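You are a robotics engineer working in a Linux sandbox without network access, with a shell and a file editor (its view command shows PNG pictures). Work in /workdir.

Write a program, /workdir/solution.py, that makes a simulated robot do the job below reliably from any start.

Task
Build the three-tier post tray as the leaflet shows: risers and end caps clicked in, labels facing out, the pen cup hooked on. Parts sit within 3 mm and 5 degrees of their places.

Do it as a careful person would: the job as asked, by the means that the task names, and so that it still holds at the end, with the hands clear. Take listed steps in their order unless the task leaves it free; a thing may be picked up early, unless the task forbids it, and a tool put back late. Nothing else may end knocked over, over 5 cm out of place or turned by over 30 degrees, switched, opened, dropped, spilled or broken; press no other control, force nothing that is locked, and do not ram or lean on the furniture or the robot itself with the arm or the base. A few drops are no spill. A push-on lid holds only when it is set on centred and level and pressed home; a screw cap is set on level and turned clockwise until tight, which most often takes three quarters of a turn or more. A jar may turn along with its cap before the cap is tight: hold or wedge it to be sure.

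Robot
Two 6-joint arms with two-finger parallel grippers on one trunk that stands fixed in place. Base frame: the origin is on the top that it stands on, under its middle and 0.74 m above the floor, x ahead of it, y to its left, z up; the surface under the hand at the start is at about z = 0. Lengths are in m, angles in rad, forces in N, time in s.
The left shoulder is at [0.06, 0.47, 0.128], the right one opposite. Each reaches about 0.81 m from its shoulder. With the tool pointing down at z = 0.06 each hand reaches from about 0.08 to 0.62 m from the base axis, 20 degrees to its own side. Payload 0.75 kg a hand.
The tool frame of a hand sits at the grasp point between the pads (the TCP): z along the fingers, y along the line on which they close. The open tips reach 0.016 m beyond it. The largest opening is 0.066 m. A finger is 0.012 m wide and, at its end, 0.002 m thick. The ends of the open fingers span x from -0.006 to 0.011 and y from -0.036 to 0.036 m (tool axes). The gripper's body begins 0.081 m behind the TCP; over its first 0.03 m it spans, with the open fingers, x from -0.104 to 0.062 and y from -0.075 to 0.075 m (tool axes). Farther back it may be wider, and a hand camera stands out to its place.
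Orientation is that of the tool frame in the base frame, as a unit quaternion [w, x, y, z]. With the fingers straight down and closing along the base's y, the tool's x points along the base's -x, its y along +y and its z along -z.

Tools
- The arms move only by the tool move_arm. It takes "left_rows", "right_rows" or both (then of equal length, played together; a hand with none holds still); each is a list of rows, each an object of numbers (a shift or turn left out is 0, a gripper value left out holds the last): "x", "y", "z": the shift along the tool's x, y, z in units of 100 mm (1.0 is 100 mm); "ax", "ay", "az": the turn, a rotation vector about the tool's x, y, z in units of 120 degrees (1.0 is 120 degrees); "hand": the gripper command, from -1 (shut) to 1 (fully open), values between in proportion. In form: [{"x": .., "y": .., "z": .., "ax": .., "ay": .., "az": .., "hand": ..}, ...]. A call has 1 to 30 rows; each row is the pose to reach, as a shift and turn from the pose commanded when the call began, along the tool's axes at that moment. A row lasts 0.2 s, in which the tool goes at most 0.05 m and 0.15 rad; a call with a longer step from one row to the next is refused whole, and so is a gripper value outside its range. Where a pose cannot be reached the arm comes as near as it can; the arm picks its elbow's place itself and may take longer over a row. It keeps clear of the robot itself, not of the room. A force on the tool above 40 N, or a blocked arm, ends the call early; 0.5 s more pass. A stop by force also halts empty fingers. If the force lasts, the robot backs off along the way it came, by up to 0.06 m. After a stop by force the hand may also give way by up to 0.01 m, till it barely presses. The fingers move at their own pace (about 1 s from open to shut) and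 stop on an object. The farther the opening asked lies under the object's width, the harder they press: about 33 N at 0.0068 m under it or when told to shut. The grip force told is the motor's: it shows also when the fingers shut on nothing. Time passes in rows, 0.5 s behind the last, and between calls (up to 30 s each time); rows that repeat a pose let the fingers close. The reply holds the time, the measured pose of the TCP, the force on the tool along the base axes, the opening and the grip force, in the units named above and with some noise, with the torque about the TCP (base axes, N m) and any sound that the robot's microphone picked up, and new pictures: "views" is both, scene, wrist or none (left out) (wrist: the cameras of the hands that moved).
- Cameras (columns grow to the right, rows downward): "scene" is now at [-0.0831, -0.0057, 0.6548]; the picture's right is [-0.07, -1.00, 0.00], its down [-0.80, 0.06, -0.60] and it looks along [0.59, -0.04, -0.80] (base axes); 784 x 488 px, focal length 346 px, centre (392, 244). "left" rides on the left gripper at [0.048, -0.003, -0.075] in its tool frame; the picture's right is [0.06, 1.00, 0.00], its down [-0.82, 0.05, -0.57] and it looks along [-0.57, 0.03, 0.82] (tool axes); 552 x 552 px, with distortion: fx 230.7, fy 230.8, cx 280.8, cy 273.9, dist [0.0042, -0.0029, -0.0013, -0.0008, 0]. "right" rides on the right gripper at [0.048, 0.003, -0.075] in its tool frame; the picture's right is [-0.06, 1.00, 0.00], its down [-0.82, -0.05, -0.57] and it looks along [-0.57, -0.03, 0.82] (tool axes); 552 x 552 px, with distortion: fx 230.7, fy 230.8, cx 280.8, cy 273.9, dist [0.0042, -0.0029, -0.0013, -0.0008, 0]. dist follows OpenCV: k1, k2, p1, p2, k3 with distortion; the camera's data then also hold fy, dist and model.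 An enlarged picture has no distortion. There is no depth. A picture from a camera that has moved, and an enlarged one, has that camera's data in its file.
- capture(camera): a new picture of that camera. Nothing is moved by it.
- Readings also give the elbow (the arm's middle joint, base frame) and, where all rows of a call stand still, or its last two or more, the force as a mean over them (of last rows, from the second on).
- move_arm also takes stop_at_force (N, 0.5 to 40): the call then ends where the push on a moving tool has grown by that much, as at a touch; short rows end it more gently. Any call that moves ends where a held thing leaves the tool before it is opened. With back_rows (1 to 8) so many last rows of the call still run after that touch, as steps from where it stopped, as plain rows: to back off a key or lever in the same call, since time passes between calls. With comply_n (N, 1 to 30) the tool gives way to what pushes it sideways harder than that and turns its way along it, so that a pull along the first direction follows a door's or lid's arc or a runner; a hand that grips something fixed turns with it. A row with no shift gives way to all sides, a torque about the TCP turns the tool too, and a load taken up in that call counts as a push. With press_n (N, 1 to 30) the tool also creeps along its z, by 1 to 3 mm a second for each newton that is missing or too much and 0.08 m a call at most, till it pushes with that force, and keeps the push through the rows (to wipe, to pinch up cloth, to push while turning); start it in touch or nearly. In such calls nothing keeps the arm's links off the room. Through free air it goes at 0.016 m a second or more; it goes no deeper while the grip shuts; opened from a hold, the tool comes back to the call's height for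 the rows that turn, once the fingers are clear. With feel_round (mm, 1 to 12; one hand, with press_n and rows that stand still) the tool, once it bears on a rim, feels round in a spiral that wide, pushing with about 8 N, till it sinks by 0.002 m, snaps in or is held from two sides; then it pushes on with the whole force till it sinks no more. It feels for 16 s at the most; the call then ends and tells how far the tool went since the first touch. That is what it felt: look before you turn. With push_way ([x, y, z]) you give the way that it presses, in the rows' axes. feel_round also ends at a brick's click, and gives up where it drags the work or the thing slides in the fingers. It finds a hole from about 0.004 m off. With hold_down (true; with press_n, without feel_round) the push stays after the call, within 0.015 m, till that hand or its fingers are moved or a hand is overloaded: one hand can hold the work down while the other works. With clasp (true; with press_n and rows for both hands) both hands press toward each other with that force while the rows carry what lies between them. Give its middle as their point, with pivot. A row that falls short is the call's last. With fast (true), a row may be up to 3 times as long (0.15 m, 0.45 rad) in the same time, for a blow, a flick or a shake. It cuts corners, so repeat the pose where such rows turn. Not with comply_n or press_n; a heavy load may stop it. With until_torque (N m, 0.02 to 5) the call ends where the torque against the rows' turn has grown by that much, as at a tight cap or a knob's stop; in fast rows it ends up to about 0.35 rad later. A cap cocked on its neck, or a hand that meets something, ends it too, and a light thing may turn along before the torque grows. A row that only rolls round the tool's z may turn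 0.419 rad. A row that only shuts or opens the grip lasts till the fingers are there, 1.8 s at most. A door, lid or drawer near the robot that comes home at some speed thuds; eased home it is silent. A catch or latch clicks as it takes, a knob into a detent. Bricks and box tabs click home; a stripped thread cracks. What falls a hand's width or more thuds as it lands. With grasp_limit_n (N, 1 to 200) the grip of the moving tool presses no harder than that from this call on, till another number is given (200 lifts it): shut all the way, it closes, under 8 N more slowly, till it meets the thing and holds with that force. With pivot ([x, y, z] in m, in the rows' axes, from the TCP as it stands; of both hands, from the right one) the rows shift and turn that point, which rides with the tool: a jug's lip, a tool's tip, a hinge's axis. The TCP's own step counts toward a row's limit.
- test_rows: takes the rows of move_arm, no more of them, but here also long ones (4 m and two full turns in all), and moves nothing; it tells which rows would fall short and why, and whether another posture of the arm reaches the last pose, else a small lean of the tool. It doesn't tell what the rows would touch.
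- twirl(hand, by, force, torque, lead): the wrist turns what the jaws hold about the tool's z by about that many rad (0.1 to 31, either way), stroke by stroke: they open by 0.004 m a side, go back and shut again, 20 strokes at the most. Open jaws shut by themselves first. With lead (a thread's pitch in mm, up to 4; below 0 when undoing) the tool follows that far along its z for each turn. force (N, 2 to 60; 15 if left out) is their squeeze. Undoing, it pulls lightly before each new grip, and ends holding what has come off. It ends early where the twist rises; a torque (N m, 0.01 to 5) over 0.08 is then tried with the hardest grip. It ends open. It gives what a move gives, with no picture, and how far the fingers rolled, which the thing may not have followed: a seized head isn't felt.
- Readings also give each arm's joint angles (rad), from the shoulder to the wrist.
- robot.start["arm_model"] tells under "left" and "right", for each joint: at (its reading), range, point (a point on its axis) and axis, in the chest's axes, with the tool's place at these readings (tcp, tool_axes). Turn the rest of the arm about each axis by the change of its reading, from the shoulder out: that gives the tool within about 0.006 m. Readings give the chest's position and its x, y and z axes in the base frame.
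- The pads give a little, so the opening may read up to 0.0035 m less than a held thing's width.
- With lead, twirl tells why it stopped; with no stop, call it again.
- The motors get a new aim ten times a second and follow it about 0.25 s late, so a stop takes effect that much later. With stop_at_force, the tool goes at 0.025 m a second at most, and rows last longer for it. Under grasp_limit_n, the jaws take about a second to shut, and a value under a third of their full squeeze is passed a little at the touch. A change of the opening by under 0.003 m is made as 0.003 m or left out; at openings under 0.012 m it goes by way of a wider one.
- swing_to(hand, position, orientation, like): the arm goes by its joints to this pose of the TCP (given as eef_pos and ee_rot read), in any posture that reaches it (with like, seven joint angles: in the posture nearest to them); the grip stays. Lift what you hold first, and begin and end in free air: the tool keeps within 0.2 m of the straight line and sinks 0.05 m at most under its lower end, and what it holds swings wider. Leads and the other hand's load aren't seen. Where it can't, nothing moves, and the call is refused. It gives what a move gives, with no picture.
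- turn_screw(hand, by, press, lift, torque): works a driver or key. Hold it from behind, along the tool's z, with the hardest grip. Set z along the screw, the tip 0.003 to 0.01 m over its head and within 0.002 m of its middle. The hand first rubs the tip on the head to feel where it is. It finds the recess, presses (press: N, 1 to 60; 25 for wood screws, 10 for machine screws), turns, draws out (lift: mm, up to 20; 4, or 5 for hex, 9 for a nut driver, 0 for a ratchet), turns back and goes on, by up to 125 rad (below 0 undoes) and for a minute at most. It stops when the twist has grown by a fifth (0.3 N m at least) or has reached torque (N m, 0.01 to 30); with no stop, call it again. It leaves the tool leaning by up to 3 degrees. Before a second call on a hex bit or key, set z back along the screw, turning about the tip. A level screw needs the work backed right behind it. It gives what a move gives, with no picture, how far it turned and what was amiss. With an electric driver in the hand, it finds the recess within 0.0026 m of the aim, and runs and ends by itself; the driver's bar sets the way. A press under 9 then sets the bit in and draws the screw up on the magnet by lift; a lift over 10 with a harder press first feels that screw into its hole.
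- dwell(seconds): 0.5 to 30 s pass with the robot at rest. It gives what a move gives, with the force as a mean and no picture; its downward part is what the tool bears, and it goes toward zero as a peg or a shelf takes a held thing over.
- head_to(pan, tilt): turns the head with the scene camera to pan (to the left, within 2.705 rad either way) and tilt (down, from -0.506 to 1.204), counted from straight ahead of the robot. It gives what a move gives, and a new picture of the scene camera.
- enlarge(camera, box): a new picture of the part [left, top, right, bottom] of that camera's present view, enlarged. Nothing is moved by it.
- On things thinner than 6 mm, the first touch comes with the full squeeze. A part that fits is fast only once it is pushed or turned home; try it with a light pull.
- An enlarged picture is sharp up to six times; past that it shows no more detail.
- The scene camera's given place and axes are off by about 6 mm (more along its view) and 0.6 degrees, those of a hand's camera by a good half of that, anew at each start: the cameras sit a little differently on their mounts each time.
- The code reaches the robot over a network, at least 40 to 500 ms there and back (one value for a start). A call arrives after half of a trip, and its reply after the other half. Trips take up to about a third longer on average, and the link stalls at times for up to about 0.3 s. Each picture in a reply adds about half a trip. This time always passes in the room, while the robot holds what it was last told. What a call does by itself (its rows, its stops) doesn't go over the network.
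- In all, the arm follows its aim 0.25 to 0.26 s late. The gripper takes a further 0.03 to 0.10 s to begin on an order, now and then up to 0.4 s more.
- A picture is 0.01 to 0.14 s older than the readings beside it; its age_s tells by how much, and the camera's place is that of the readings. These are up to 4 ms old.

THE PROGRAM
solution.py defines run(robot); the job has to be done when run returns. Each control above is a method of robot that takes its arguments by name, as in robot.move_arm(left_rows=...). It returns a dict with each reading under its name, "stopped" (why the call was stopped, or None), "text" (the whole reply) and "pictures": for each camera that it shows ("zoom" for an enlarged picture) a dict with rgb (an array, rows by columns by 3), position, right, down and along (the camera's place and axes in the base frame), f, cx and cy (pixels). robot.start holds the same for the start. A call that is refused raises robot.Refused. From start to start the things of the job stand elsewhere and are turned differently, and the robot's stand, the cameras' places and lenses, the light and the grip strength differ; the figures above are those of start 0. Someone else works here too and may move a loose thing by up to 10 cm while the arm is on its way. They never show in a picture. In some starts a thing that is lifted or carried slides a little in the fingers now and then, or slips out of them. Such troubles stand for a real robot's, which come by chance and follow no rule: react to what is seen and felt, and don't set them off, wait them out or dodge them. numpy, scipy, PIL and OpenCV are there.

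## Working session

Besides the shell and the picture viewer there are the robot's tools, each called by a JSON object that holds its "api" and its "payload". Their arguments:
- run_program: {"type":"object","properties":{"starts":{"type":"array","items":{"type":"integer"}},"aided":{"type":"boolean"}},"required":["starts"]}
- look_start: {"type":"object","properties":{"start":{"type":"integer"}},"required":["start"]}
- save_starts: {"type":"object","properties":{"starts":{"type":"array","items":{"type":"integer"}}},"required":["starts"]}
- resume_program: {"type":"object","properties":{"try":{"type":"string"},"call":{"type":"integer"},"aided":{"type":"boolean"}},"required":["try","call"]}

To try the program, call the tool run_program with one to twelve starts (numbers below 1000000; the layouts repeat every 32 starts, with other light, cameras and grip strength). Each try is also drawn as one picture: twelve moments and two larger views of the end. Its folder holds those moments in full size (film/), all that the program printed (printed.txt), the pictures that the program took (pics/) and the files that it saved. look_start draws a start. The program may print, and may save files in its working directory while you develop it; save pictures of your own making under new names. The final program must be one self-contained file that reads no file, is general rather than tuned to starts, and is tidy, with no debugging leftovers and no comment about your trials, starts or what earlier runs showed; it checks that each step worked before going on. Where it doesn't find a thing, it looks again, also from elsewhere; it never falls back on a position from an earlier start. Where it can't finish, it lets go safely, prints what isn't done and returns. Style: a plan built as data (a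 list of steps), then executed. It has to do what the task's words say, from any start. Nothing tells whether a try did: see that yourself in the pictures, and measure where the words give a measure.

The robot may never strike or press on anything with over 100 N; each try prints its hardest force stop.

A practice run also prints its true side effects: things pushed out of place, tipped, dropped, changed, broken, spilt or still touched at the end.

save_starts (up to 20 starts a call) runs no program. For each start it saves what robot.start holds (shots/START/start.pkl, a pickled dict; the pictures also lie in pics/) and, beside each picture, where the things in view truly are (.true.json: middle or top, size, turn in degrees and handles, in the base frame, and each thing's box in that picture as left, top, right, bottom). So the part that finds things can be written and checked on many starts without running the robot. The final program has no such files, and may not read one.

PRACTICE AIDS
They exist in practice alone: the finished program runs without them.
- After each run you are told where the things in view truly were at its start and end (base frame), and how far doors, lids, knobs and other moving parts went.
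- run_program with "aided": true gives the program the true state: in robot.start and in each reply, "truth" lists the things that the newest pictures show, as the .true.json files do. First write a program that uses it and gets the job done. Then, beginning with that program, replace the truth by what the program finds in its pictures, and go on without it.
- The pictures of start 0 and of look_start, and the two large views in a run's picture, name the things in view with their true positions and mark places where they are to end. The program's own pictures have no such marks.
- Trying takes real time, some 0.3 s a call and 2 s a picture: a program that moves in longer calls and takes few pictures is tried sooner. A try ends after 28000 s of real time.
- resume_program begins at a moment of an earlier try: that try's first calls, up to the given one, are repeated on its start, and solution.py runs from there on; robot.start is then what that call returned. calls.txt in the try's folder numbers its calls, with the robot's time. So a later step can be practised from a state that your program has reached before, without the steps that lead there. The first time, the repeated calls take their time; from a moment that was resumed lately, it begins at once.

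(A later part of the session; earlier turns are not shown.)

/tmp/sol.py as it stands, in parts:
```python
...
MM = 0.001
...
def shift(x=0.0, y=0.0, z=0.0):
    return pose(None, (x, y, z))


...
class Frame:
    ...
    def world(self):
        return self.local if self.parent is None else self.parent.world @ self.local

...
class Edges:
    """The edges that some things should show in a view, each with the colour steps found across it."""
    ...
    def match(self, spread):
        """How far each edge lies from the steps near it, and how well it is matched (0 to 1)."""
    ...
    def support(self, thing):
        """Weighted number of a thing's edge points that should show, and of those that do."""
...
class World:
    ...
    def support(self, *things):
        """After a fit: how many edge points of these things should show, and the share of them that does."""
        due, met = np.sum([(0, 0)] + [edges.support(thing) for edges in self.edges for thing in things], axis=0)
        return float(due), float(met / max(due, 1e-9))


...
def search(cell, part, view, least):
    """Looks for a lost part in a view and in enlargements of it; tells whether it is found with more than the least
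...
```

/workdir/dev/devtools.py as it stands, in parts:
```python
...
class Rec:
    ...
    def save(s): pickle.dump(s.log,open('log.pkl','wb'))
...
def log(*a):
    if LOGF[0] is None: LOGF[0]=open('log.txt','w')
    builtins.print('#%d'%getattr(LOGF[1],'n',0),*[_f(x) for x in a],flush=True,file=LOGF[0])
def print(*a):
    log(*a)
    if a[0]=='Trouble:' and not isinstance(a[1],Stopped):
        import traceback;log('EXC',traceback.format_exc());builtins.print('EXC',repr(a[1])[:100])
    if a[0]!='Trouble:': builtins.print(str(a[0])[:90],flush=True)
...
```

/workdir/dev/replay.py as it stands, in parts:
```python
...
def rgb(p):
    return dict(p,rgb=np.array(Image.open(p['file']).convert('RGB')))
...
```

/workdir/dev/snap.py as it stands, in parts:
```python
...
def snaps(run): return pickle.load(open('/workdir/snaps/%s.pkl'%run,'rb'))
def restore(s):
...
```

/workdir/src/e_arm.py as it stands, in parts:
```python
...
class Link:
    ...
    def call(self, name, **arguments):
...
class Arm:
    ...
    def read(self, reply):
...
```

View /tmp/m.png

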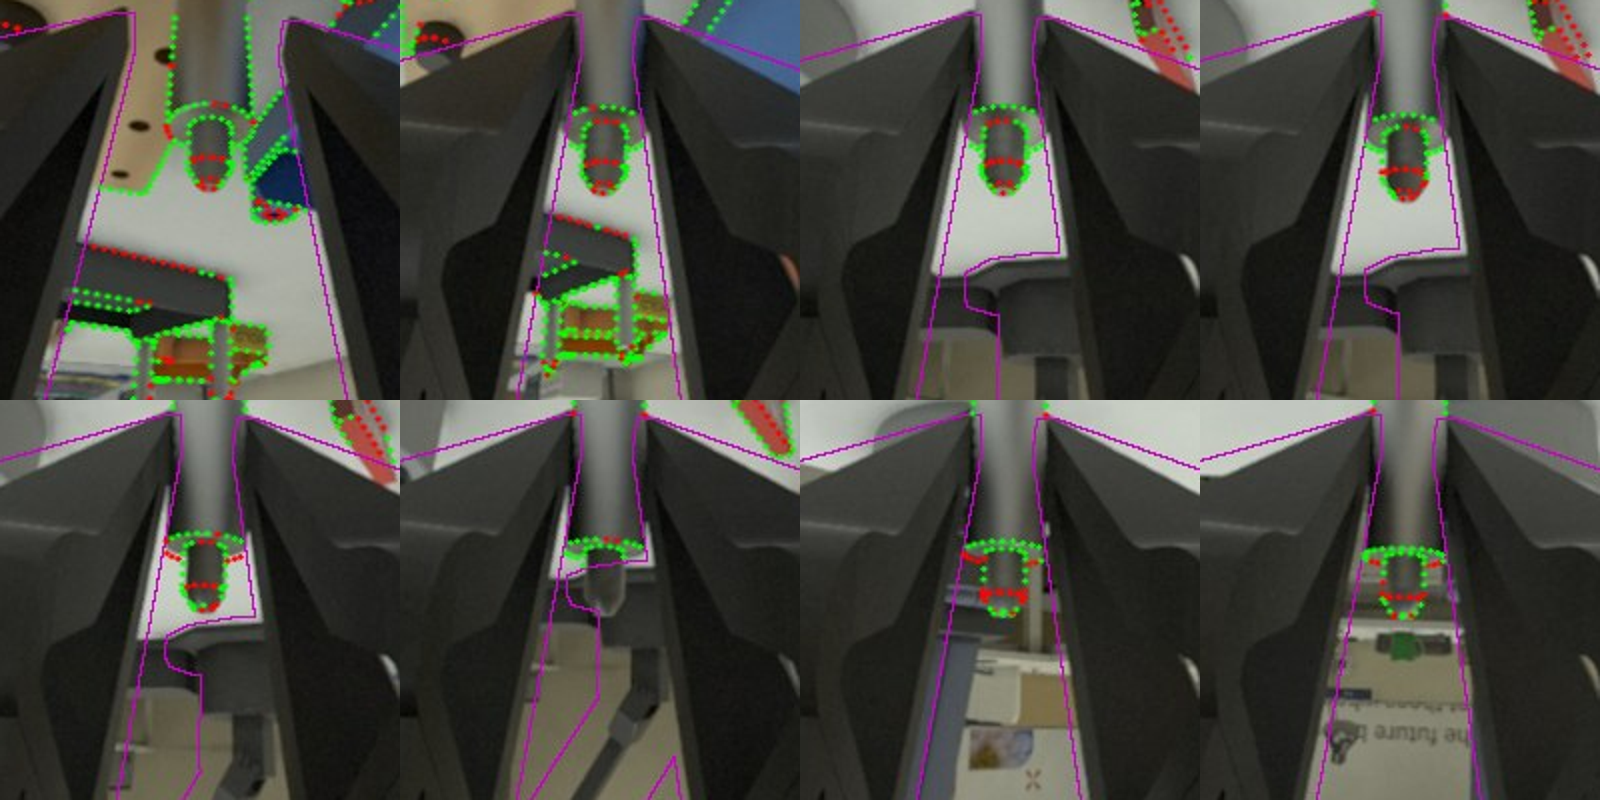

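```bash
cd /workdir/runs/018_start33 && python3 - <<'EOF'
from PIL import Image
fs=['0188','0191','0196','0206','0237','0346','0374','0379']
W=Image.new('RGB',(4*400,2*400))
for i,f in enumerate(fs):
    im=Image.open(f'ov{f}_0.jpg')
    W.paste(im.crop((215,130,345,260)).resize((400,400),Image.BICUBIC),(i%4*400,i//4*400))
W.save('/tmp/m.png')
EOF
ls pics | head -3; cd /workdir; python3 dev/t25.py 018_start33 187 195 | cut -c1-150
```

```text
000_left.json
000_left.png
000_right.json
187 l move [-1.316, 0.155, 1.834] aim-q [3.0, -4.0, -2.0, -5.0, -4.0] tau [-0.2, -0.8, -1.0, -0.1, -0.3] F 3 
189 l move [-1.312, 0.175, 1.836] aim-q [9.0, -6.0, -1.0, -10.0, -6.0] tau [-0.0, -0.8, -1.1, -0.1, -0.3] F 3 
190 l move [-1.312, 0.175, 1.84] aim-q [-3.0, -27.0, -5.0, -3.0, -1.0] tau [0.5, 0.0, -1.9, 0.0, -1.2] F 7 
192 l move [-1.312, 0.185, 1.84] aim-q [-4.0, -5.0, -22.0, -1.0, 1.0] tau [0.1, 1.0, 2.4, 0.2, 1.2] F 6 
193 l move [-1.312, 0.187, 1.841] aim-q [-4.0, 2.0, 3.0, -6.0, -8.0] tau [0.0, -3.7, -2.4, -0.1, 0.0] F 9 
194 l move [-1.312, 0.187, 1.843] aim-q [2.0, 8.0, 7.0, 3.0, -4.0] tau [-0.1, -5.1, -2.5, -0.3, 0.3] F 13 
195 l move [-1.314, 0.187, 1.843] aim-q [6.0, -3.0, -2.0, -1.0, 2.0] tau [-0.1, -2.1, -0.5, -0.1, 0.4] F 6 
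```

View /tmp/m.png

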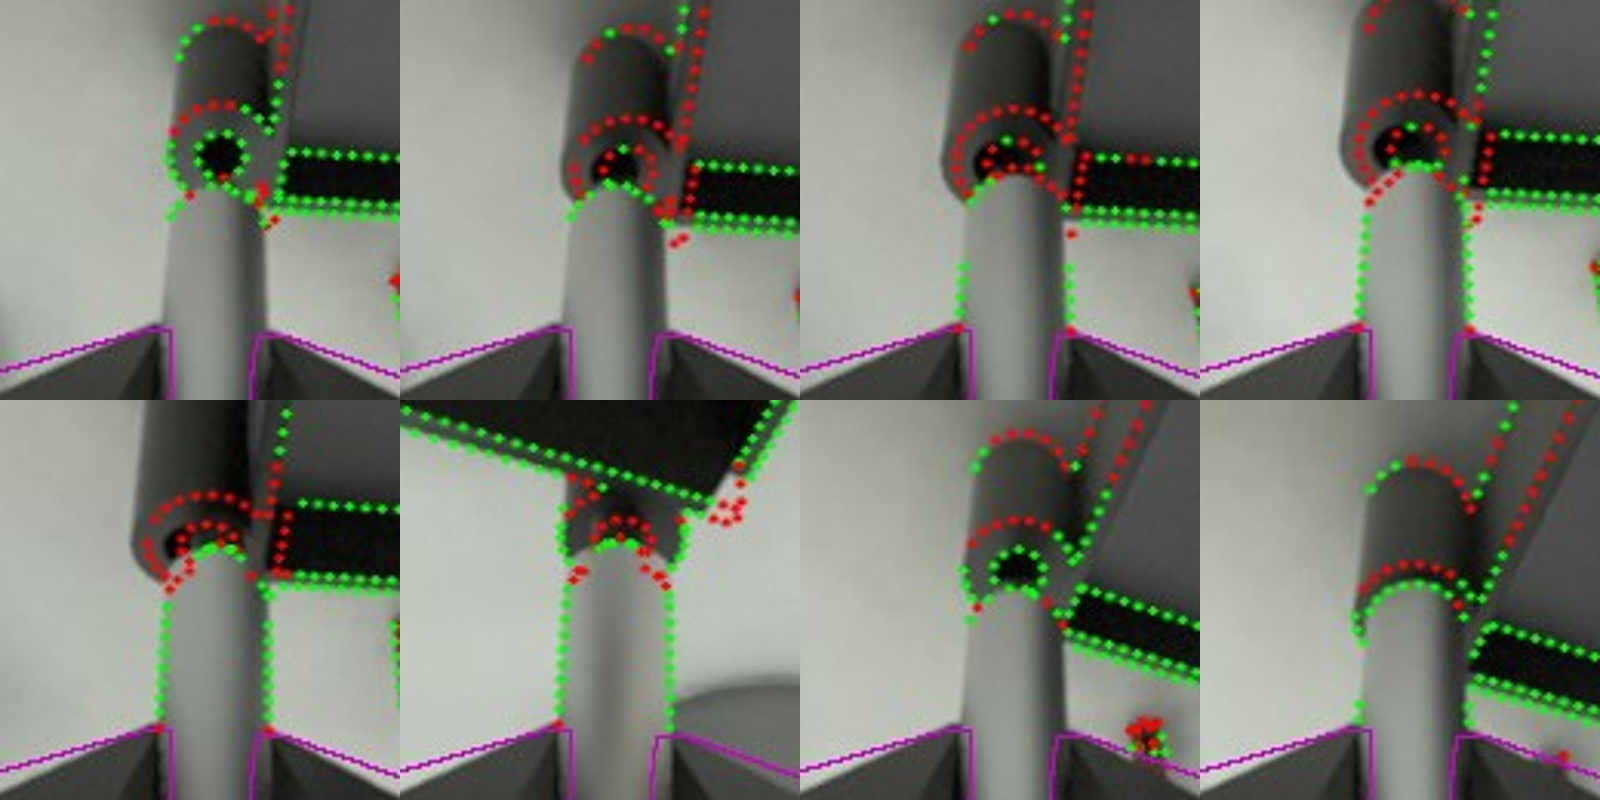

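```bash
cd /workdir && cat src/c_vision.py && cat dev/replay.py dev/snap.py dev/bench.py dev/cmp.py | cut -c1-220; ls snaps | wc -l
```

```text
# ---------------------------------------------------------------- fitting shapes to pictures

class Frame:
    """A pose that rides on a parent frame (None: the table). With a shape, it is a thing that shows."""

    def __init__(self, name, local, parent=None, shape=None, shiny=False):
        self.name, self.local, self.parent, self.shape, self.shiny = name, local, parent, shape, shiny
        self.lost = False

    @property
    def known(self):
        return not self.lost and (self.parent is None or self.parent.known)

    @property
    def world(self):
        return self.local if self.parent is None else self.parent.world @ self.local

    def put(self, world, parent=None):
        self.parent = parent
        self.local = world if parent is None else inv(parent.world) @ world

    def rides(self, other):
        return self is other or (self.parent is not None and self.parent.rides(other))


class View:
    """An undistorted picture, the frame of its camera, and the pixels that the robot itself covers."""

    def __init__(self, picture, camera):
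        self.camera, self.rgb = camera, np.ascontiguousarray(picture["rgb"])
        self.f = float(picture["f"])
        self.centre = np.array([picture["cx"] - 0.5, picture["cy"] - 0.5])
        self.size = np.array(self.rgb.shape[1::-1])
        if picture.get("dist") is not None:
            lens = np.array([[self.f, 0, self.centre[0]], [0, picture["fy"], self.centre[1]], [0, 0, 1]])
            plain = np.array([[self.f, 0, self.centre[0]], [0, self.f, self.centre[1]], [0, 0, 1]])
            maps = cv2.initUndistortRectifyMap(lens, np.array(picture["dist"], float), None, plain,
                                               tuple(self.size), cv2.CV_32FC1)
            self.rgb = cv2.remap(self.rgb, *maps, cv2.INTER_CUBIC, borderMode=cv2.BORDER_REPLICATE)
        self.covered = np.zeros(self.rgb.shape[:2], np.uint8)
        self.blurred = {}

    def tones(self, blur):
        if blur not in self.blurred:
            self.blurred[blur] = cv2.GaussianBlur(self.rgb.astype(np.float32), (0, 0), blur)
        return self.blurred[blur]

    def pixels(self, points):
        local = apply(inv(self.camera.world), points)
        depth = local[..., 2:]
        return local[..., :2] / np.maximum(depth, 1e-4) * self.f + self.centre, depth[..., 0]

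    def rays(self, pixels):
        flat = (np.asarray(pixels, float) - self.centre) / self.f
        return np.concatenate([flat, np.ones_like(flat[..., :1])], -1) @ self.camera.world[:3, :3].T

    def on_level(self, pixels, height):
        eye, rays = self.camera.world[:3, 3], self.rays(pixels)
        return eye + rays * ((height - eye[2]) / rays[..., 2:])

    def clear(self, pixels, margin=2):
        inside = ((pixels >= margin) & (pixels < self.size - 1 - margin)).all(-1)
        whole = np.clip(np.rint(pixels), 0, self.size - 1).astype(int)
        return inside & (self.covered[whole[..., 1], whole[..., 0]] == 0)

    def sample(self, image, pixels):
        pixels = np.asarray(pixels, np.float32)
        grid = pixels.reshape(len(pixels), -1, 2)
        values = cv2.remap(image, grid[..., 0], grid[..., 1], cv2.INTER_LINEAR, borderMode=cv2.BORDER_REPLICATE)
        return values.reshape(pixels.shape[:-1] + image.shape[2:])

    def bounds(self, thing):
        pixels, depth = self.pixels(apply(thing.world, thing.shape.corners))
        if depth.max() < 0.01:
            return np.full(2, -2.0), np.full(2, -1.0)
        if depth.min() < 0.01:
            return np.zeros(2), self.size * 1.0
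        return pixels.min(0), pixels.max(0)

    def shows(self, thing):
        low, high = self.bounds(thing)
        return bool((high > 0).all() and (low < self.size).all())

    def render(self, things, pixels):
        """Thing number (-1: none), solid number, depth and expected colour at these pixels."""
        eye, rays = self.camera.world[:3, 3], self.rays(pixels)
        count = len(pixels)
        which, solid, depth = np.full(count, -1), np.zeros(count, int), np.full(count, np.inf)
        colour = np.tile(np.array(TABLE_RGB, float), (count, 1))
        for number, thing in enumerate(things):
            low, high = self.bounds(thing)
            at = np.nonzero(((pixels >= low) & (pixels <= high)).all(1))[0]
            if len(at):
                world = thing.world
                hit, owner, normal = thing.shape.cast(apply(inv(world), eye), rays[at] @ world[:3, :3])
                nearer = hit < depth[at]
                at, owner = at[nearer], owner[nearer]
                which[at], solid[at], depth[at] = number, owner, hit[nearer]
                side = thing.shape.side[owner]
                light = side + (1 - side) * np.clip(normal[nearer] @ world[2, :3], -0.3, 1)
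                colour[at] = thing.shape.rgb[owner] * light[:, None]
        return which, solid, depth, colour


def tone(rgb):
    return np.sqrt(np.maximum(rgb, 0) + 8)


def lengths(vectors):
    return np.linalg.norm(vectors, axis=-1) + 1e-9


def units(vectors):
    return vectors / lengths(vectors)[..., None]


class Edges:
    """The edges that some things should show in a view, each with the colour steps found across it."""

    STEPS = 15

    def __init__(self, view, things, wanted, scale):
        self.view, self.things, self.scale = view, [t for t in things if view.shows(t)], scale
        self.count = 0
        camera = view.camera.world
        eye = camera[:3, 3]
        found = []
        for number, thing in enumerate(self.things):
            if thing in wanted:
                world = thing.world
                points, tangents, solids = thing.shape.edges(apply(inv(world), eye), (3.5 + 1.2 * scale) / view.f)
                found.append((points, apply(world, points), tangents @ world[:3, :3].T, solids,
                              np.full(len(points), number)))
        if not found:
            return
        local, points, tangents, solids, owners = (np.concatenate(part) for part in zip(*found))
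        pixels, depth = view.pixels(points)
        along = view.pixels(points + tangents * 1e-4)[0] - pixels
        along /= np.linalg.norm(along, axis=1)[:, None] + 1e-12
        across = along[:, ::-1] * (1, -1)
        probe = 0.2 + 0.7 * scale
        keep = np.nonzero((depth > 0.02) & view.clear(pixels + across * 2 * probe) &
                          view.clear(pixels - across * 2 * probe))[0]
        if not len(keep):
            return
        offsets = np.array([-0.1, 0.1, -probe, probe])[:, None, None]
        which, solid, hit, colour = view.render(self.things, (pixels[keep] + offsets * across[keep]).reshape(-1, 2))
        which, solid, hit = which.reshape(4, -1), solid.reshape(4, -1), hit.reshape(4, -1)
        colour = tone(colour).reshape(4, -1, 3)
        step = colour[3] - colour[2]
        contrast = np.linalg.norm(step, axis=1)
        shiny = np.array([t.shiny for t in self.things] + [False])[which[2:]].any(0)
        mine = which == owners[keep]
        seen = (hit[:2] > depth[keep] * (1 - 2 / view.f) - 0.3 * MM).all(0)
        seen &= (mine[:2] & (solid[:2] == solids[keep])).any(0) & mine[2:].any(0)
        seen &= (((colour[1] - colour[0]) * step).sum(1) > 0.6 * contrast) & (contrast > 0.9)
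        seen &= (mine[2:] | (hit[2:] > depth[keep] - 4 * MM)).all(0)
        keep = keep[seen]
        self.count = len(keep)
        if not self.count:
            return
        self.local, self.owners, self.solids = local[keep], owners[keep], solids[keep]
        self.pixels, self.across = pixels[keep], across[keep]
        self.outline = (which[0] != which[1])[seen]
        self.spots = np.arange(-self.STEPS, self.STEPS + 1) * scale * 0.4
        image = view.tones(round(0.3 + 0.45 * scale, 2))
        strip = self.pixels[:, None] + self.spots[:, None] * self.across[:, None]
        values = sum(view.sample(image, strip + k * (1 + 0.4 * scale) * along[keep][:, None]) for k in (-1, 0, 1)) / 3
        tones, tint = tone(values), (units(colour[3]) - units(colour[2]))[seen]
        middle = values[:, self.STEPS - 5:self.STEPS + 6].mean(1, keepdims=True)
        slopes = 2 * np.gradient(values ** 2 / (2 * middle.clip(1)), axis=1) / tone(middle)
        by_light = np.einsum("nsc,nc->ns", units(slopes), units(step[seen])).clip(0, 1) ** 3
        by_hue = np.einsum("nsc,nc->ns", np.gradient(units(tones), axis=1), units(tint))
        by_hue = (by_hue * lengths(tones) / (0.25 * lengths(np.gradient(tones, axis=1)))).clip(0, 1) ** 2
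        tinted = np.clip((lengths(tint)[:, None] - 0.06) / 0.08, 0, 1)
        answer = lengths(slopes) * np.where(shiny[seen, None], 0.6, tinted * by_hue + (1 - tinted) * by_light)
        left, middle, right = answer[:, :-2], answer[:, 1:-1], answer[:, 2:]
        peak = (middle > left) & (middle >= right) & view.clear(strip[:, 1:-1], 0)
        peak[:, [0, -1]] = False
        expected = np.where(shiny, 2.0, np.minimum(contrast, 6))[seen, None]
        self.strength = np.where(peak, np.clip((middle - 0.25) / (0.4 * expected), 0, 1), 0)
        self.places = self.spots[1:-1] + 0.2 * scale * (left - right) / np.minimum(left - 2 * middle + right, -1e-9) * peak
        self.trust = np.clip(expected[:, 0] / 5, 0.25, 1) * np.where(self.outline, 1, 0.6)

    def points(self):
        worlds = np.array([t.world for t in self.things])[self.owners]
        return np.einsum("nij,nj->ni", worlds[:, :3, :3], self.local) + worlds[:, :3, 3]

    def match(self, spread):
        """How far each edge lies from the steps near it, and how well it is matched (0 to 1)."""
        points = self.points()
        pixels, depth = self.view.pixels(points)
        gaps = self.places - ((pixels - self.pixels) * self.across).sum(1)[:, None]
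        weights = self.strength * np.exp(-0.5 * (gaps / spread) ** 2)
        total = weights.sum(1)
        return points, pixels, depth, (weights * gaps).sum(1) / (total + 1e-9), weights.max(1)

    def equations(self, spread):
        """For each thing, the normal equations of its small motion against the camera, in the table's axes."""
        points, pixels, depth, gap, quality = self.match(spread)
        slant = -((pixels - self.view.centre) * self.across).sum(1) / self.view.f
        push = np.column_stack([self.across, slant]) @ self.view.camera.world[:3, :3].T * (self.view.f / depth[:, None])
        rows = np.hstack([push, np.cross(points, push)])
        weight = self.trust * quality / (quality + 0.15) * np.minimum(self.strength.max(1) * 2, 1) / self.scale ** 2
        for number in np.unique(self.owners):
            mine = self.owners == number
            weighted = rows[mine].T * weight[mine]
            matrix = weighted @ rows[mine]
            soften = np.linalg.inv(np.eye(6) + matrix * doubt(0.12, 0.12, 0, 0) ** 2)
            yield self.things[number], soften @ matrix, soften @ weighted @ gap[mine]

    def support(self, thing):
        """Weighted number of a thing's edge points that should show, and of those that do."""
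        if not self.count or thing not in self.things:
            return 0.0, 0.0
        mine = self.owners == self.things.index(thing)
        quality = self.match(1.0 * self.scale)[4]
        return float(self.trust[mine].sum()), float((self.trust * quality)[mine].sum())


class World:
    """All frames, with the joint covariance of their small errors along and about their own axes."""

    def __init__(self):
        self.frames, self.spread, self.edges = [], np.zeros((0, 0)), []

    @property
    def things(self):
        return [frame for frame in self.frames if frame.shape and frame.known]

    def add(self, frame, unsure, axes=None):
        self.frames.append(frame)
        self.spread = np.pad(self.spread, (0, 6))
        self.loosen(frame, unsure, axes)
        return frame

    def slot(self, frame):
        first = 6 * self.frames.index(frame)
        return slice(first, first + 6)

    def loosen(self, frame, unsure, axes=None):
        """Adds doubt, given in the axes of a pose or else in those of the table."""
        turn = np.kron(np.eye(2), frame.world[:3, :3].T @ (np.eye(3) if axes is None else axes[:3, :3]))
        at = self.slot(frame)
        self.spread[at, at] += turn * unsure ** 2 @ turn.T

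    def put(self, frame, where, parent, unsure, axes=None):
        frame.put(where, parent)
        frame.lost = False
        self.spread[self.slot(frame)] = self.spread[:, self.slot(frame)] = 0
        self.loosen(frame, unsure, axes)

    def turn(self, frame, motion):
        """Turns a frame about its own origin, keeping its doubt."""
        at, back = self.slot(frame), np.kron(np.eye(2), motion[:3, :3].T)
        frame.local = frame.local @ motion
        self.spread[at] = back @ self.spread[at]
        self.spread[:, at] = self.spread[:, at] @ back.T

    def saved(self):
        return [(frame.local, frame.parent, frame.lost) for frame in self.frames], self.spread.copy()

    def restore(self, saved):
        for frame, state in zip(self.frames, saved[0]):
            frame.local, frame.parent, frame.lost = state
        self.spread = saved[1].copy()

    def lever(self, frame):
        """How the errors of all frames move this one."""
        rows = np.zeros((6, len(self.spread)))
        while frame is not None:
            world, part = frame.world, rows[:, self.slot(frame)]
            part[:3, :3] = part[3:, 3:] = world[:3, :3]
            part[:3, 3:] = np.cross(world[:3, 3], world[:3, :3].T).T
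            frame = frame.parent
        return rows

    def unsure(self, thing, other):
        """Largest standard deviation of a corner of the thing as seen from the other frame."""
        lever = self.lever(thing) - self.lever(other)
        spread = lever @ self.spread @ lever.T
        rows = np.array([np.hstack([np.eye(3), np.cross(corner, np.eye(3))])
                         for corner in apply(thing.world, thing.shape.corners)])
        return math.sqrt(max(np.einsum("kij,jl,kil->ki", rows, spread, rows).max(), 0))

    def fit(self, views, wanted, coarsest, scenery=None):
        """Moves the frames until the edges of the wanted things lie on the colour steps in the views."""
        starts, size = [frame.local for frame in self.frames], len(self.spread)
        drift, spread, scenery = np.zeros(size), self.spread, scenery or self.things
        for scale in np.geomspace(max(coarsest, 1), 1, 2 + round(math.log(max(coarsest, 1), 2))):
            self.edges = [edges for edges in (Edges(view, scenery, wanted, scale) for view in views) if edges.count]
            if not self.edges:
                break
            levers = {frame: self.lever(frame) for frame in [*wanted, *(view.camera for view in views)]}
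            for width in (2.5, 1.7, 1.2, 0.9, 0.8):
                parts = [(levers[thing] - levers[edges.view.camera], matrix, pull)
                         for edges in self.edges for thing, matrix, pull in edges.equations(width * scale)]
                lever = np.vstack([part[0] for part in parts])
                matrix, pull = block_diag(*(part[1] for part in parts)), np.concatenate([part[2] for part in parts])
                cross = self.spread @ lever.T
                gain = np.linalg.solve(np.eye(len(pull)) + lever @ cross @ matrix, cross.T).T
                drift = gain @ (pull + matrix @ (lever @ drift))
                for frame, start, part in zip(self.frames, starts, drift.reshape(-1, 6)):
                    frame.local = start @ untwist(part) if part.any() else start
            spread = self.spread - gain @ matrix @ cross.T
        self.spread = (spread + spread.T) / 2

    def support(self, *things):
        """After a fit: how many edge points of these things should show, and the share of them that does."""
        due, met = np.sum([(0, 0)] + [edges.support(thing) for edges in self.edges for thing in things], axis=0)
        return float(due), float(met / max(due, 1e-9))


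def doubt(level, height, tilt, turn):
    """Standard deviations in mm and degrees as a six-vector."""
    return np.array([level * MM, level * MM, height * MM, tilt * DEG, tilt * DEG, turn * DEG])


def camera_pose(picture):
    axes = np.column_stack([picture["right"], picture["down"], picture["along"]])
    u, _, v = np.linalg.svd(axes)
    return pose(u @ v, picture["position"])

"""replay.py RUN [last call] : replays a recorded try, snapshots the world before each Cell.fit"""
import sys,pickle,glob,os,types,time,copy
import numpy as np
from PIL import Image
class Done(BaseException): pass
def pictures(run):
    L=pickle.load(open(run+'/log.pkl','rb'))
    fs=sorted(glob.glob(run+'/pics/*.png'),key=lambda f:int(os.path.basename(f).split('_')[0]))
    first=[f for f in fs if os.path.basename(f).startswith('000_')];fs=fs[len(first):]
    for n,kw,d in L:
        for c,p in d['pictures'].items():
            f=fs.pop(0);assert f.endswith('_%s.png'%c),(f,c);p['file']=os.path.abspath(f)
    return L
def rgb(p):
    return dict(p,rgb=np.array(Image.open(p['file']).convert('RGB')))
class Replay:
    class Refused(Exception): pass
    def __init__(s,run,last):
        s.L=pictures(run);s.n=0;s.last=min(last,len(s.L))
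        f=run+'/start.pkl'
        s.start=pickle.load(open(f if os.path.exists(f) else '/workdir/shots/%s/start.pkl'%run.split('start')[-1],'rb'))
    def __getattr__(s,name):
        def f(**kw):
            if s.n>=s.last: raise Done
            n,k,d=s.L[s.n];s.n+=1
            if n!=name: print('diverged at',s.n,n,name);raise Done
            return dict(d,pictures={c:rgb(p) for c,p in d['pictures'].items()})
        return f
def load(path,cut=True):
    src=open(path).read()
    if cut: src=src.split('# ---------------------------------------------------------------- DEV')[0]
    m=types.ModuleType('sol');sys.modules['sol']=m
    m.log=lambda *a:None;m.U6=np.repeat([1e3,180/np.pi],3)
    exec(compile(src,path,'exec'),m.__dict__);return m
if __name__=='__main__':
    run=sys.argv[1].rstrip('/');m=load(run+'/solution.py');R=Replay(run,int(sys.argv[2]) if len(sys.argv)>2 else 10**6)
    m.print=lambda *a:None
    snaps=[];_fit=m.Cell.fit;_init=m.View.__init__
    def init(s,picture,camera): _init(s,picture,camera);s.picture={k:v for k,v in picture.items() if k!='rgb'}
    m.View.__init__=init
    def fit(cell,views,focus):
        w=cell.world;F=w.frames;caller=sys._getframe(1).f_code.co_name
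        before=dict(n=R.n,caller=caller,names=[f.name for f in F],state=[(f.local,F.index(f.parent) if f.parent else None,f.lost) for f in F],
            spread=w.spread.astype('f4'),views=[(v.picture,F.index(v.camera)) for v in views],focus=[F.index(f) for f in focus],
            arms=[(a.joints,a.opening,a.held and F.index(a.held),a.held and a.grasp.tool,0) for a in cell.arms])
        r=_fit(cell,views,focus);before['result']=r;before['after']=[f.local for f in F]
        snaps.append(before);return r
    m.Cell.fit=fit
    t=time.time()
    try: m.run(R)
    except Done: pass
    print(run,R.n,len(snaps),'%.0f s'%(time.time()-t))
    pickle.dump(snaps,open('/workdir/snaps/%s.pkl'%os.path.basename(run),'wb'))
"""loads snapshots into the current source"""
import sys,pickle,glob,types,os,time
sys.path.insert(0,'/workdir/dev')
import numpy as np
from replay import rgb
src=''.join(open(f).read() for f in sorted(glob.glob('/workdir/src/[a-z]_*.py')))
dev=open('/workdir/dev/devtools.py').read()
sol=types.ModuleType('sol');sys.modules['sol']=sol
exec(compile(src+'\n'+dev[dev.index('import pickle'):dev.index('_fit=Cell.fit')],'/tmp/sol.py','exec'),sol.__dict__)
open('/tmp/sol.py','w').write(src)
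sol.log=lambda *a:None
globals().update({k:v for k,v in sol.__dict__.items() if not k.startswith('__')})
class Stub:
    class Refused(Exception): pass
    def __init__(s): s.start=pickle.load(open('/workdir/shots/0/start.pkl','rb'))
CELL=Cell(Stub())
def snaps(run): return pickle.load(open('/workdir/snaps/%s.pkl'%run,'rb'))
def restore(s):
    c=CELL;F=c.world.frames;assert [f.name for f in F]==s['names']
    for f,(local,parent,lost) in zip(F,s['state']): f.local,f.parent,f.lost=local,None if parent is None else F[parent],lost
    c.world.spread=s['spread'].astype(float)
    for a,(j,o,h,tool,load) in zip(c.arms,s['arms']):
        a.joints,a.opening,a.held=j,o,F[h] if h else None
        a.grasp=Grasp(a,tool,0,0,None,None,0,0) if h else None
    return c,[c.view(rgb(p),F[k]) for p,k in s['views']],[F[k] for k in s['focus']]
"""bench.py tag [callers] : refits snapshots with the current source; stores shares and poses of the focus against the camera"""
from snap import *
import time
tag=sys.argv[1];want=sys.argv[2] if len(sys.argv)>2 else 'tray'
out={}
t0=time.time()
for f in sorted(glob.glob('/workdir/snaps/015*.pkl')):
    run=os.path.basename(f)[:-4];seen=set()
    for k,s in enumerate(snaps(run)):
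        if not s['focus']: continue
        name=s['names'][s['focus'][0]]
        if want=='tray':
            if s['caller']!='observe' or 'tray' not in name: continue
            key=(name,s['n'])
            first=min(x['n'] for x in S) if 0 else None
            if sum(1 for q in seen if q[0]==name and q!=key)>=2 and key not in seen: continue
            seen.add(key)
        elif k%int(want) or s['caller'] not in('observe','look','watch'): continue
        c,views,focus=restore(s)
        t=time.process_time();r=c.fit(views,focus);t=time.process_time()-t
        arm=next((a for a in c.arms if a.held),None)
        out[run,k]=dict(n=s['n'],name=name,caller=s['caller'],r=r,old=s['result'],t=t,rel=[inv(views[0].camera.world)@x.world for x in focus],
                        held=arm and twist(arm.held.local@arm.grasp.tool)*U6,names=[x.name for x in focus])
pickle.dump(out,open('/tmp/bench_%s.pkl'%tag,'wb'))
print(len(out),'fits',time.time()-t0)
import sys,pickle,numpy as np
from scipy.spatial.transform import Rotation
np.set_printoptions(precision=1,suppress=True,linewidth=200)
A,B=(pickle.load(open('/tmp/bench_%s.pkl'%t,'rb')) for t in sys.argv[1:3])
import collections
G=collections.defaultdict(list)
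for k in A:
    if k not in B: continue
    a,b=A[k],B[k]
    for i,nm in enumerate(a['names']):
        d=np.linalg.inv(a['rel'][i])@b['rel'][i];e=np.linalg.norm(d[:3,3])*1e3;r=np.degrees(np.linalg.norm(Rotation.from_matrix(d[:3,:3]).as_rotvec()))
        if a['r'][i][0]>8: G[nm.rstrip('0123456789 '),a['caller'],i].append((a['r'][i][1],b['r'][i][1],e))
        if len(sys.argv)>3 and i==0 and (e>float(sys.argv[3]) or b['r'][0][1]<float(sys.argv[4])): print(k[0][4:],a['n'],nm,a['caller'],'%.2f -> %.2f'%(a['r'][0][1],b['r'][0][1]),'%.1f mm'%e,a['held'],b['held'])
for k,v in sorted(G.items()):
    v=np.array(v);print(k,len(v),'share min/10%%/med %.2f %.2f %.2f -> %.2f %.2f %.2f'%(*np.percentile(v[:,0],(0,10,50)),*np.percentile(v[:,1],(0,10,50))),'move med %.2f 90%% %.2f'%tuple(np.percentile(v[:,2],(50,90))))
print('time',sum(a['t'] for a in A.values()),sum(b['t'] for b in B.values()))
12
```

```bash
cd /workdir && export OMP_NUM_THREADS=1 && ( (python3 dev/replay.py runs/018_start33; python3 dev/replay.py runs/018_start38) > /tmp/r1.txt 2>&1 & python3 dev/replay.py runs/018_start44 > /tmp/r2.txt 2>&1; wait; cat /tmp/r1.txt /tmp/r2.txt)
```

```text
runs/018_start33 536 267 178 s
runs/018_start38 695 338 190 s
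runs/018_start44 1269 563 349 s
```

```bash
cd /workdir && cat > dev/brief.py <<'EOF'
"""brief.py run first last: one line per insertion attempt"""
import sys,re
L=open(f'/workdir/runs/{sys.argv[1]}/log.txt').read().split('\n');a,b=int(sys.argv[2]),int(sys.argv[3])
cur='';held=''
def m(l):
    v=[float(x) for x in re.search(r'\[([^\]]*)\]',l).group(1).split()];return v
def s3(v): return ' '.join('%.1f'%(sum(v[k::3])/len(v[k::3])) for k in range(3))
for l in L:
    g=re.match(r'#(\d+)\s+(.*)',l)
    if not g or not a<=int(g.group(1))<=b: continue
    t=g.group(2)
    if t.startswith('held 0.3'): held=t[9:].replace(',','')
    elif t.startswith('lined'):
        if cur: print(cur)
        v=re.findall(r'\[([^\]]*)\]',t);cur='#%s %s aim %s | %s'%(g.group(1),held,v[0],s3([float(x) for x in v[1].split()]));nd=0
    elif t.startswith('down'):
        nd+=1
        if nd==1: cur+=' > '+s3(m(t))
    elif t.startswith('seat ') and cur and '>>' not in cur: cur+=' >> '+s3(m(t))
    elif t.startswith(('==','Trouble','dropped','found','t=','seated','laid','grip','press')):
        if cur: print(cur);cur=''
        print('#'+g.group(1),t[:110])
if cur: print(cur)
EOF
python3 dev/brief.py 018_start44 98 110; python3 dev/brief.py 018_start44 168 250; python3 dev/brief.py 018_start44 438 514
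```

```text
#98 seated 13.2 0.7043 [0.1 -0.0 0.3]
#98 == fit riser 5 left [0.0 0.0 16.0 0.0 157.1 0.0] 0.036 0.7884
#105 grip 0.0147 32.8
#107 Trouble: the riser 5 does not lie in the hand as it should
#169 seated 12.56 0.7669 [-0.6 0.0 0.4]
#169 == fit riser 3 left [0.0 0.0 16.0 0.0 162.8 0.0] 0.036 0.7981
#176 grip 0.0147 32.6
#186 [[18.72 0.6] [100.15 0.68]] [-0.1 -0.1 -0.5 -0.1 -0.7 0.0] aim 0.0 0.0 | -0.9 0.1 13.2 > -0.6 -1.3 12.3 >> -3.3 -0.3 16.7
#192 [[19.6 0.6] [97.56 0.78]] [-0.6 -0.0 -1.1 -0.0 3.4 0.0] aim 0.3 1.0 | 0.7 1.2 15.7 > 1.2 -2.7 15.2 >> 1.2 -1.8 15.6
#201 [[26.72 0.64] [97.62 0.77]] [-2.5 -0.0 -0.7 0.1 9.6 -0.1] aim 0.1 1.7 | 0.4 1.8 14.8 > 0.8 -2.8 14.5 >> 0.5 -0.5 14.6
#210 [[23.92 0.63] [99.55 0.75]] [-4.9 0.0 1.1 0.1 16.1 -0.0] aim 0.1 2.0 | -0.3 1.6 14.7 > 1.5 -1.1 14.8 >> 2.1 -3.2 14.5
#217 [[25.52 0.51] [99.3 0.73]] [-4.8 0.0 0.5 0.1 17.0 -0.0] aim -1.2 2.3 | -1.3 1.7 15.6 > -1.5 -0.6 15.6 >> -2.1 1.7 16.8
#228 [[27.12 0.45] [107.95 0.62]] [-5.7 0.0 -0.2 0.1 22.0 -0.0] aim -0.2 2.3 | 0.2 -0.1 16.7 > 0.1 -2.2 16.5 >> -0.1 -2.9 16.1
#234 Trouble: the riser 3 does not go in
#243 [[30.16 0.53] [98.99 0.81]] [-6.2 0.0 1.0 0.1 34.9 -0.0] aim 0.0 0.0 | 0.3 0.7 13.6 > 0.0 -0.3 10.8 >> -0.4 -1.0 1.5
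#248 t=330 heard: snap
#438 seated 13.68 0.7442 [-0.4 0.2 0.2]
#438 == fit riser 7 left [0.8 0.0 24.0 -0.0 -174.3 -0.0] 0.036 1.7273
#445 grip 0.0143 32.8
#452 [[13.04 0.63] [48.37 0.32]] [0.5 0.1 0.6 0.0 -0.8 -0.0] aim 0.0 0.0 | -0.5 0.6 13.7 > -0.2 -0.2 11.3 >> 0.2 0.7 12.4
#461 [[13.44 0.7] [46.56 0.32]] [0.2 0.2 0.6 0.0 -0.2 -0.0] aim 0.5 0.9 | 0.5 1.2 13.2 > 1.1 0.2 11.9 >> 2.8 1.6 11.6
#468 [[12.4 0.57] [45.31 0.34]] [-0.0 0.2 0.5 0.1 1.0 -0.0] aim -0.8 1.9 | -0.6 1.7 14.7 > -0.7 1.8 11.9 >> -0.7 3.5 11.9
#476 [[12.96 0.6] [46.3 0.33]] [-0.2 0.2 0.5 0.1 1.8 0.0] aim 0.5 -0.6 | 0.5 -1.1 13.8 > 1.4 -1.3 11.5 >> 1.3 -1.7 11.1
#485 [[13.6 0.64] [47.45 0.36]] [-0.3 0.2 0.3 0.1 2.8 -0.0] aim -0.7 0.8 | -0.4 0.8 14.9 > -0.2 0.6 10.7 >> -1.0 1.4 11.6
#493 [[13.12 0.64] [50.24 0.31]] [-0.0 0.2 -0.6 0.1 4.4 -0.0] aim -1.5 -0.5 | -1.5 -1.0 12.9 > -1.8 -1.0 11.0 >> -2.8 -3.2 11.4
#499 Trouble: the riser 7 does not go in
#507 [[14.56 0.57] [100.17 0.47]] [-0.3 0.2 -0.8 0.1 5.3 -0.0] aim 0.0 0.0 | 0.1 -0.3 15.5 > 0.1 0.0 10.2 >> 0.0 -0.7 1.8
#513 t=711 heard: snap
```

```bash
cd /workdir && cat > dev/crop.py <<'EOF'
"""crop.py x0 y0 x1 y1 cols tile run:call[_k] ... -> /tmp/m.png"""
import sys,glob
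from PIL import Image,ImageDraw
box=tuple(map(int,sys.argv[1:5]));cols,tile=int(sys.argv[5]),int(sys.argv[6]);fs=[];run=None
for a in sys.argv[7:]:
    if ':' in a: run,a=a.split(':')
    n,k=(a.split('_')+['0'])[:2];n=int(n)
    c=sorted(f for f in glob.glob(f'/workdir/runs/{run}/ov*_{k}.jpg') if int(f.split('/ov')[1][:4])<=n)[-1];fs.append(c)
h=tile*(box[3]-box[1])//(box[2]-box[0])
W=Image.new('RGB',(cols*tile,-(-len(fs)//cols)*h))
for i,f in enumerate(fs):
    im=Image.open(f).crop(box).resize((tile,h),Image.BICUBIC);ImageDraw.Draw(im).text((3,h-12),f.split('start')[1],fill=(255,255,0));W.paste(im,(i%cols*tile,i//cols*h))
W.save('/tmp/m.png')
EOF
python3 dev/crop.py 130 60 430 360 4 400 018_start44:104 107 182 185 191 200 451 460
```

```text
(no output)
```

View /tmp/m.png

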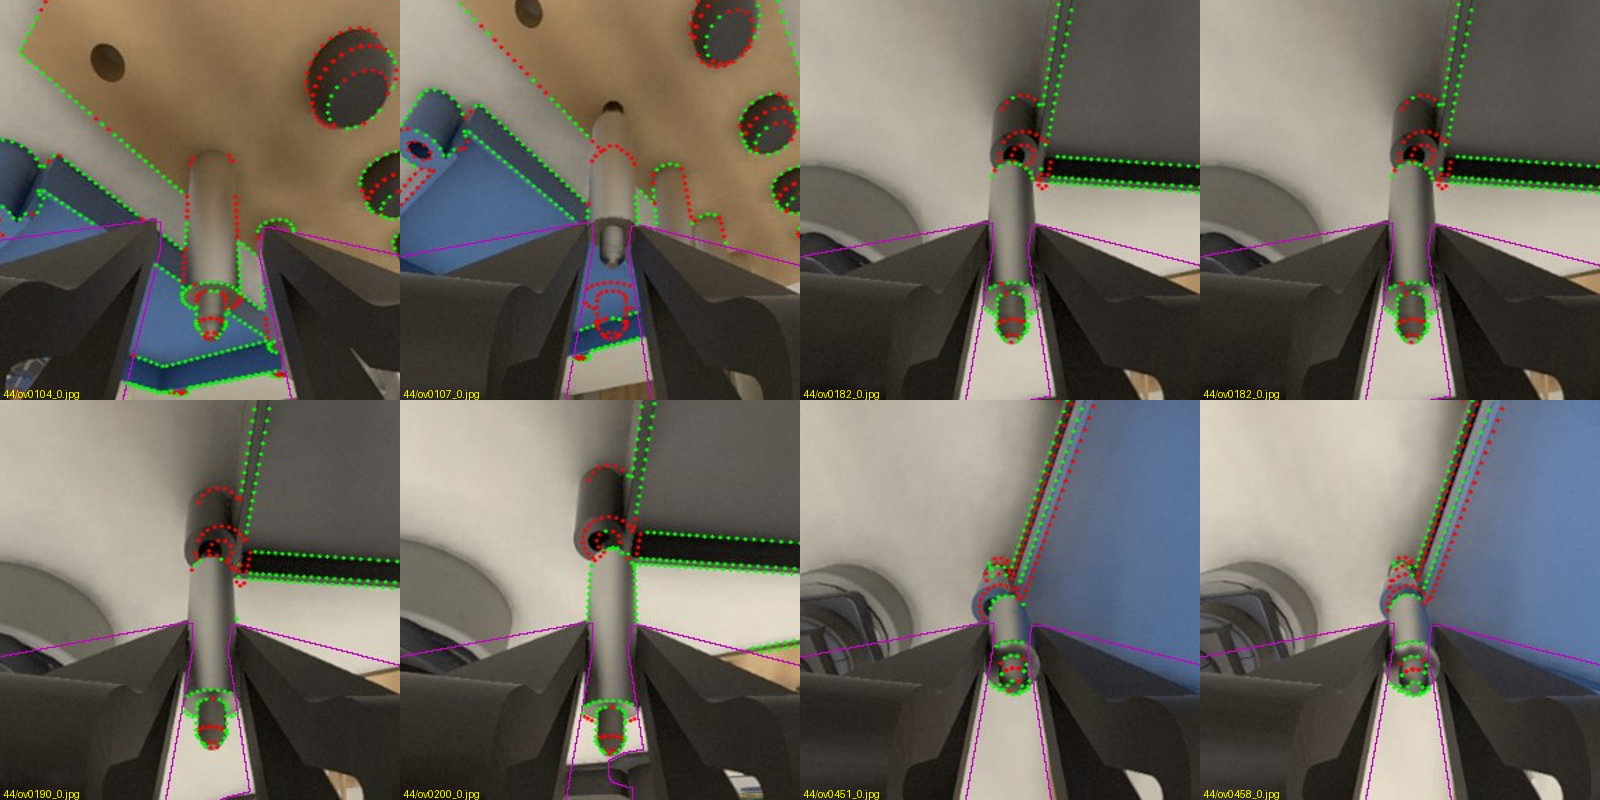

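```bash
cd /workdir/dev && cat > t26.py <<'EOF'
from snap import *
tiles=[]
for run,n,dx in (('018_start33',191,-2.3),('018_start44',182,-2.3),('018_start44',451,-2.3)):
    s=[s for s in snaps(run) if s['n']==n][0]
    c,views,focus=restore(s)
    for f,l in zip(c.world.frames,s['after']): f.local=l
    v=views[0];tray=focus[1].bottom
    for k in (0,1):
        if k: tray.local=tray.local@shift(dx*MM)
        E=Edges(v,c.world.things,c.world.things,1);up=8;x0,y0=250,90
        im=cv2.resize(v.rgb[y0:y0+130,x0:x0+65],None,fx=up/2,fy=up/2,interpolation=cv2.INTER_CUBIC);im=(255*(im/255.)**0.6).astype('u1')
        if k==0: tiles.append(im.copy())
        for p,q in zip(E.pixels,E.match(1)[4]):
            cv2.circle(im,tuple(np.rint(((p-(x0,y0)+.5)*up/2-.5)*16).astype(int)),18,(0,255,0) if q>0.3 else (255,0,0),-1,cv2.LINE_AA,4)
        tiles.append(im);builtins_print=__builtins__.print;builtins_print(run,n,k,E.support(focus[1]))
Image.fromarray(np.vstack([np.hstack(tiles[:6]),np.hstack(tiles[6:]+[tiles[0]*0]*3)])).save('/tmp/m.png')
EOF
python3 t26.py
```

```text
018_start33 191 0 (103.7878976791134, 59.2046940490396)
018_start33 191 1 (103.18913351848903, 64.98923434646842)
018_start44 182 0 (100.15109952697458, 67.44018441667173)
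018_start44 182 1 (99.4182322414684, 57.329919182384245)
018_start44 451 0 (48.36765561603768, 15.494930251469206)
018_start44 451 1 (50.01690971910959, 5.2760623019272685)
```

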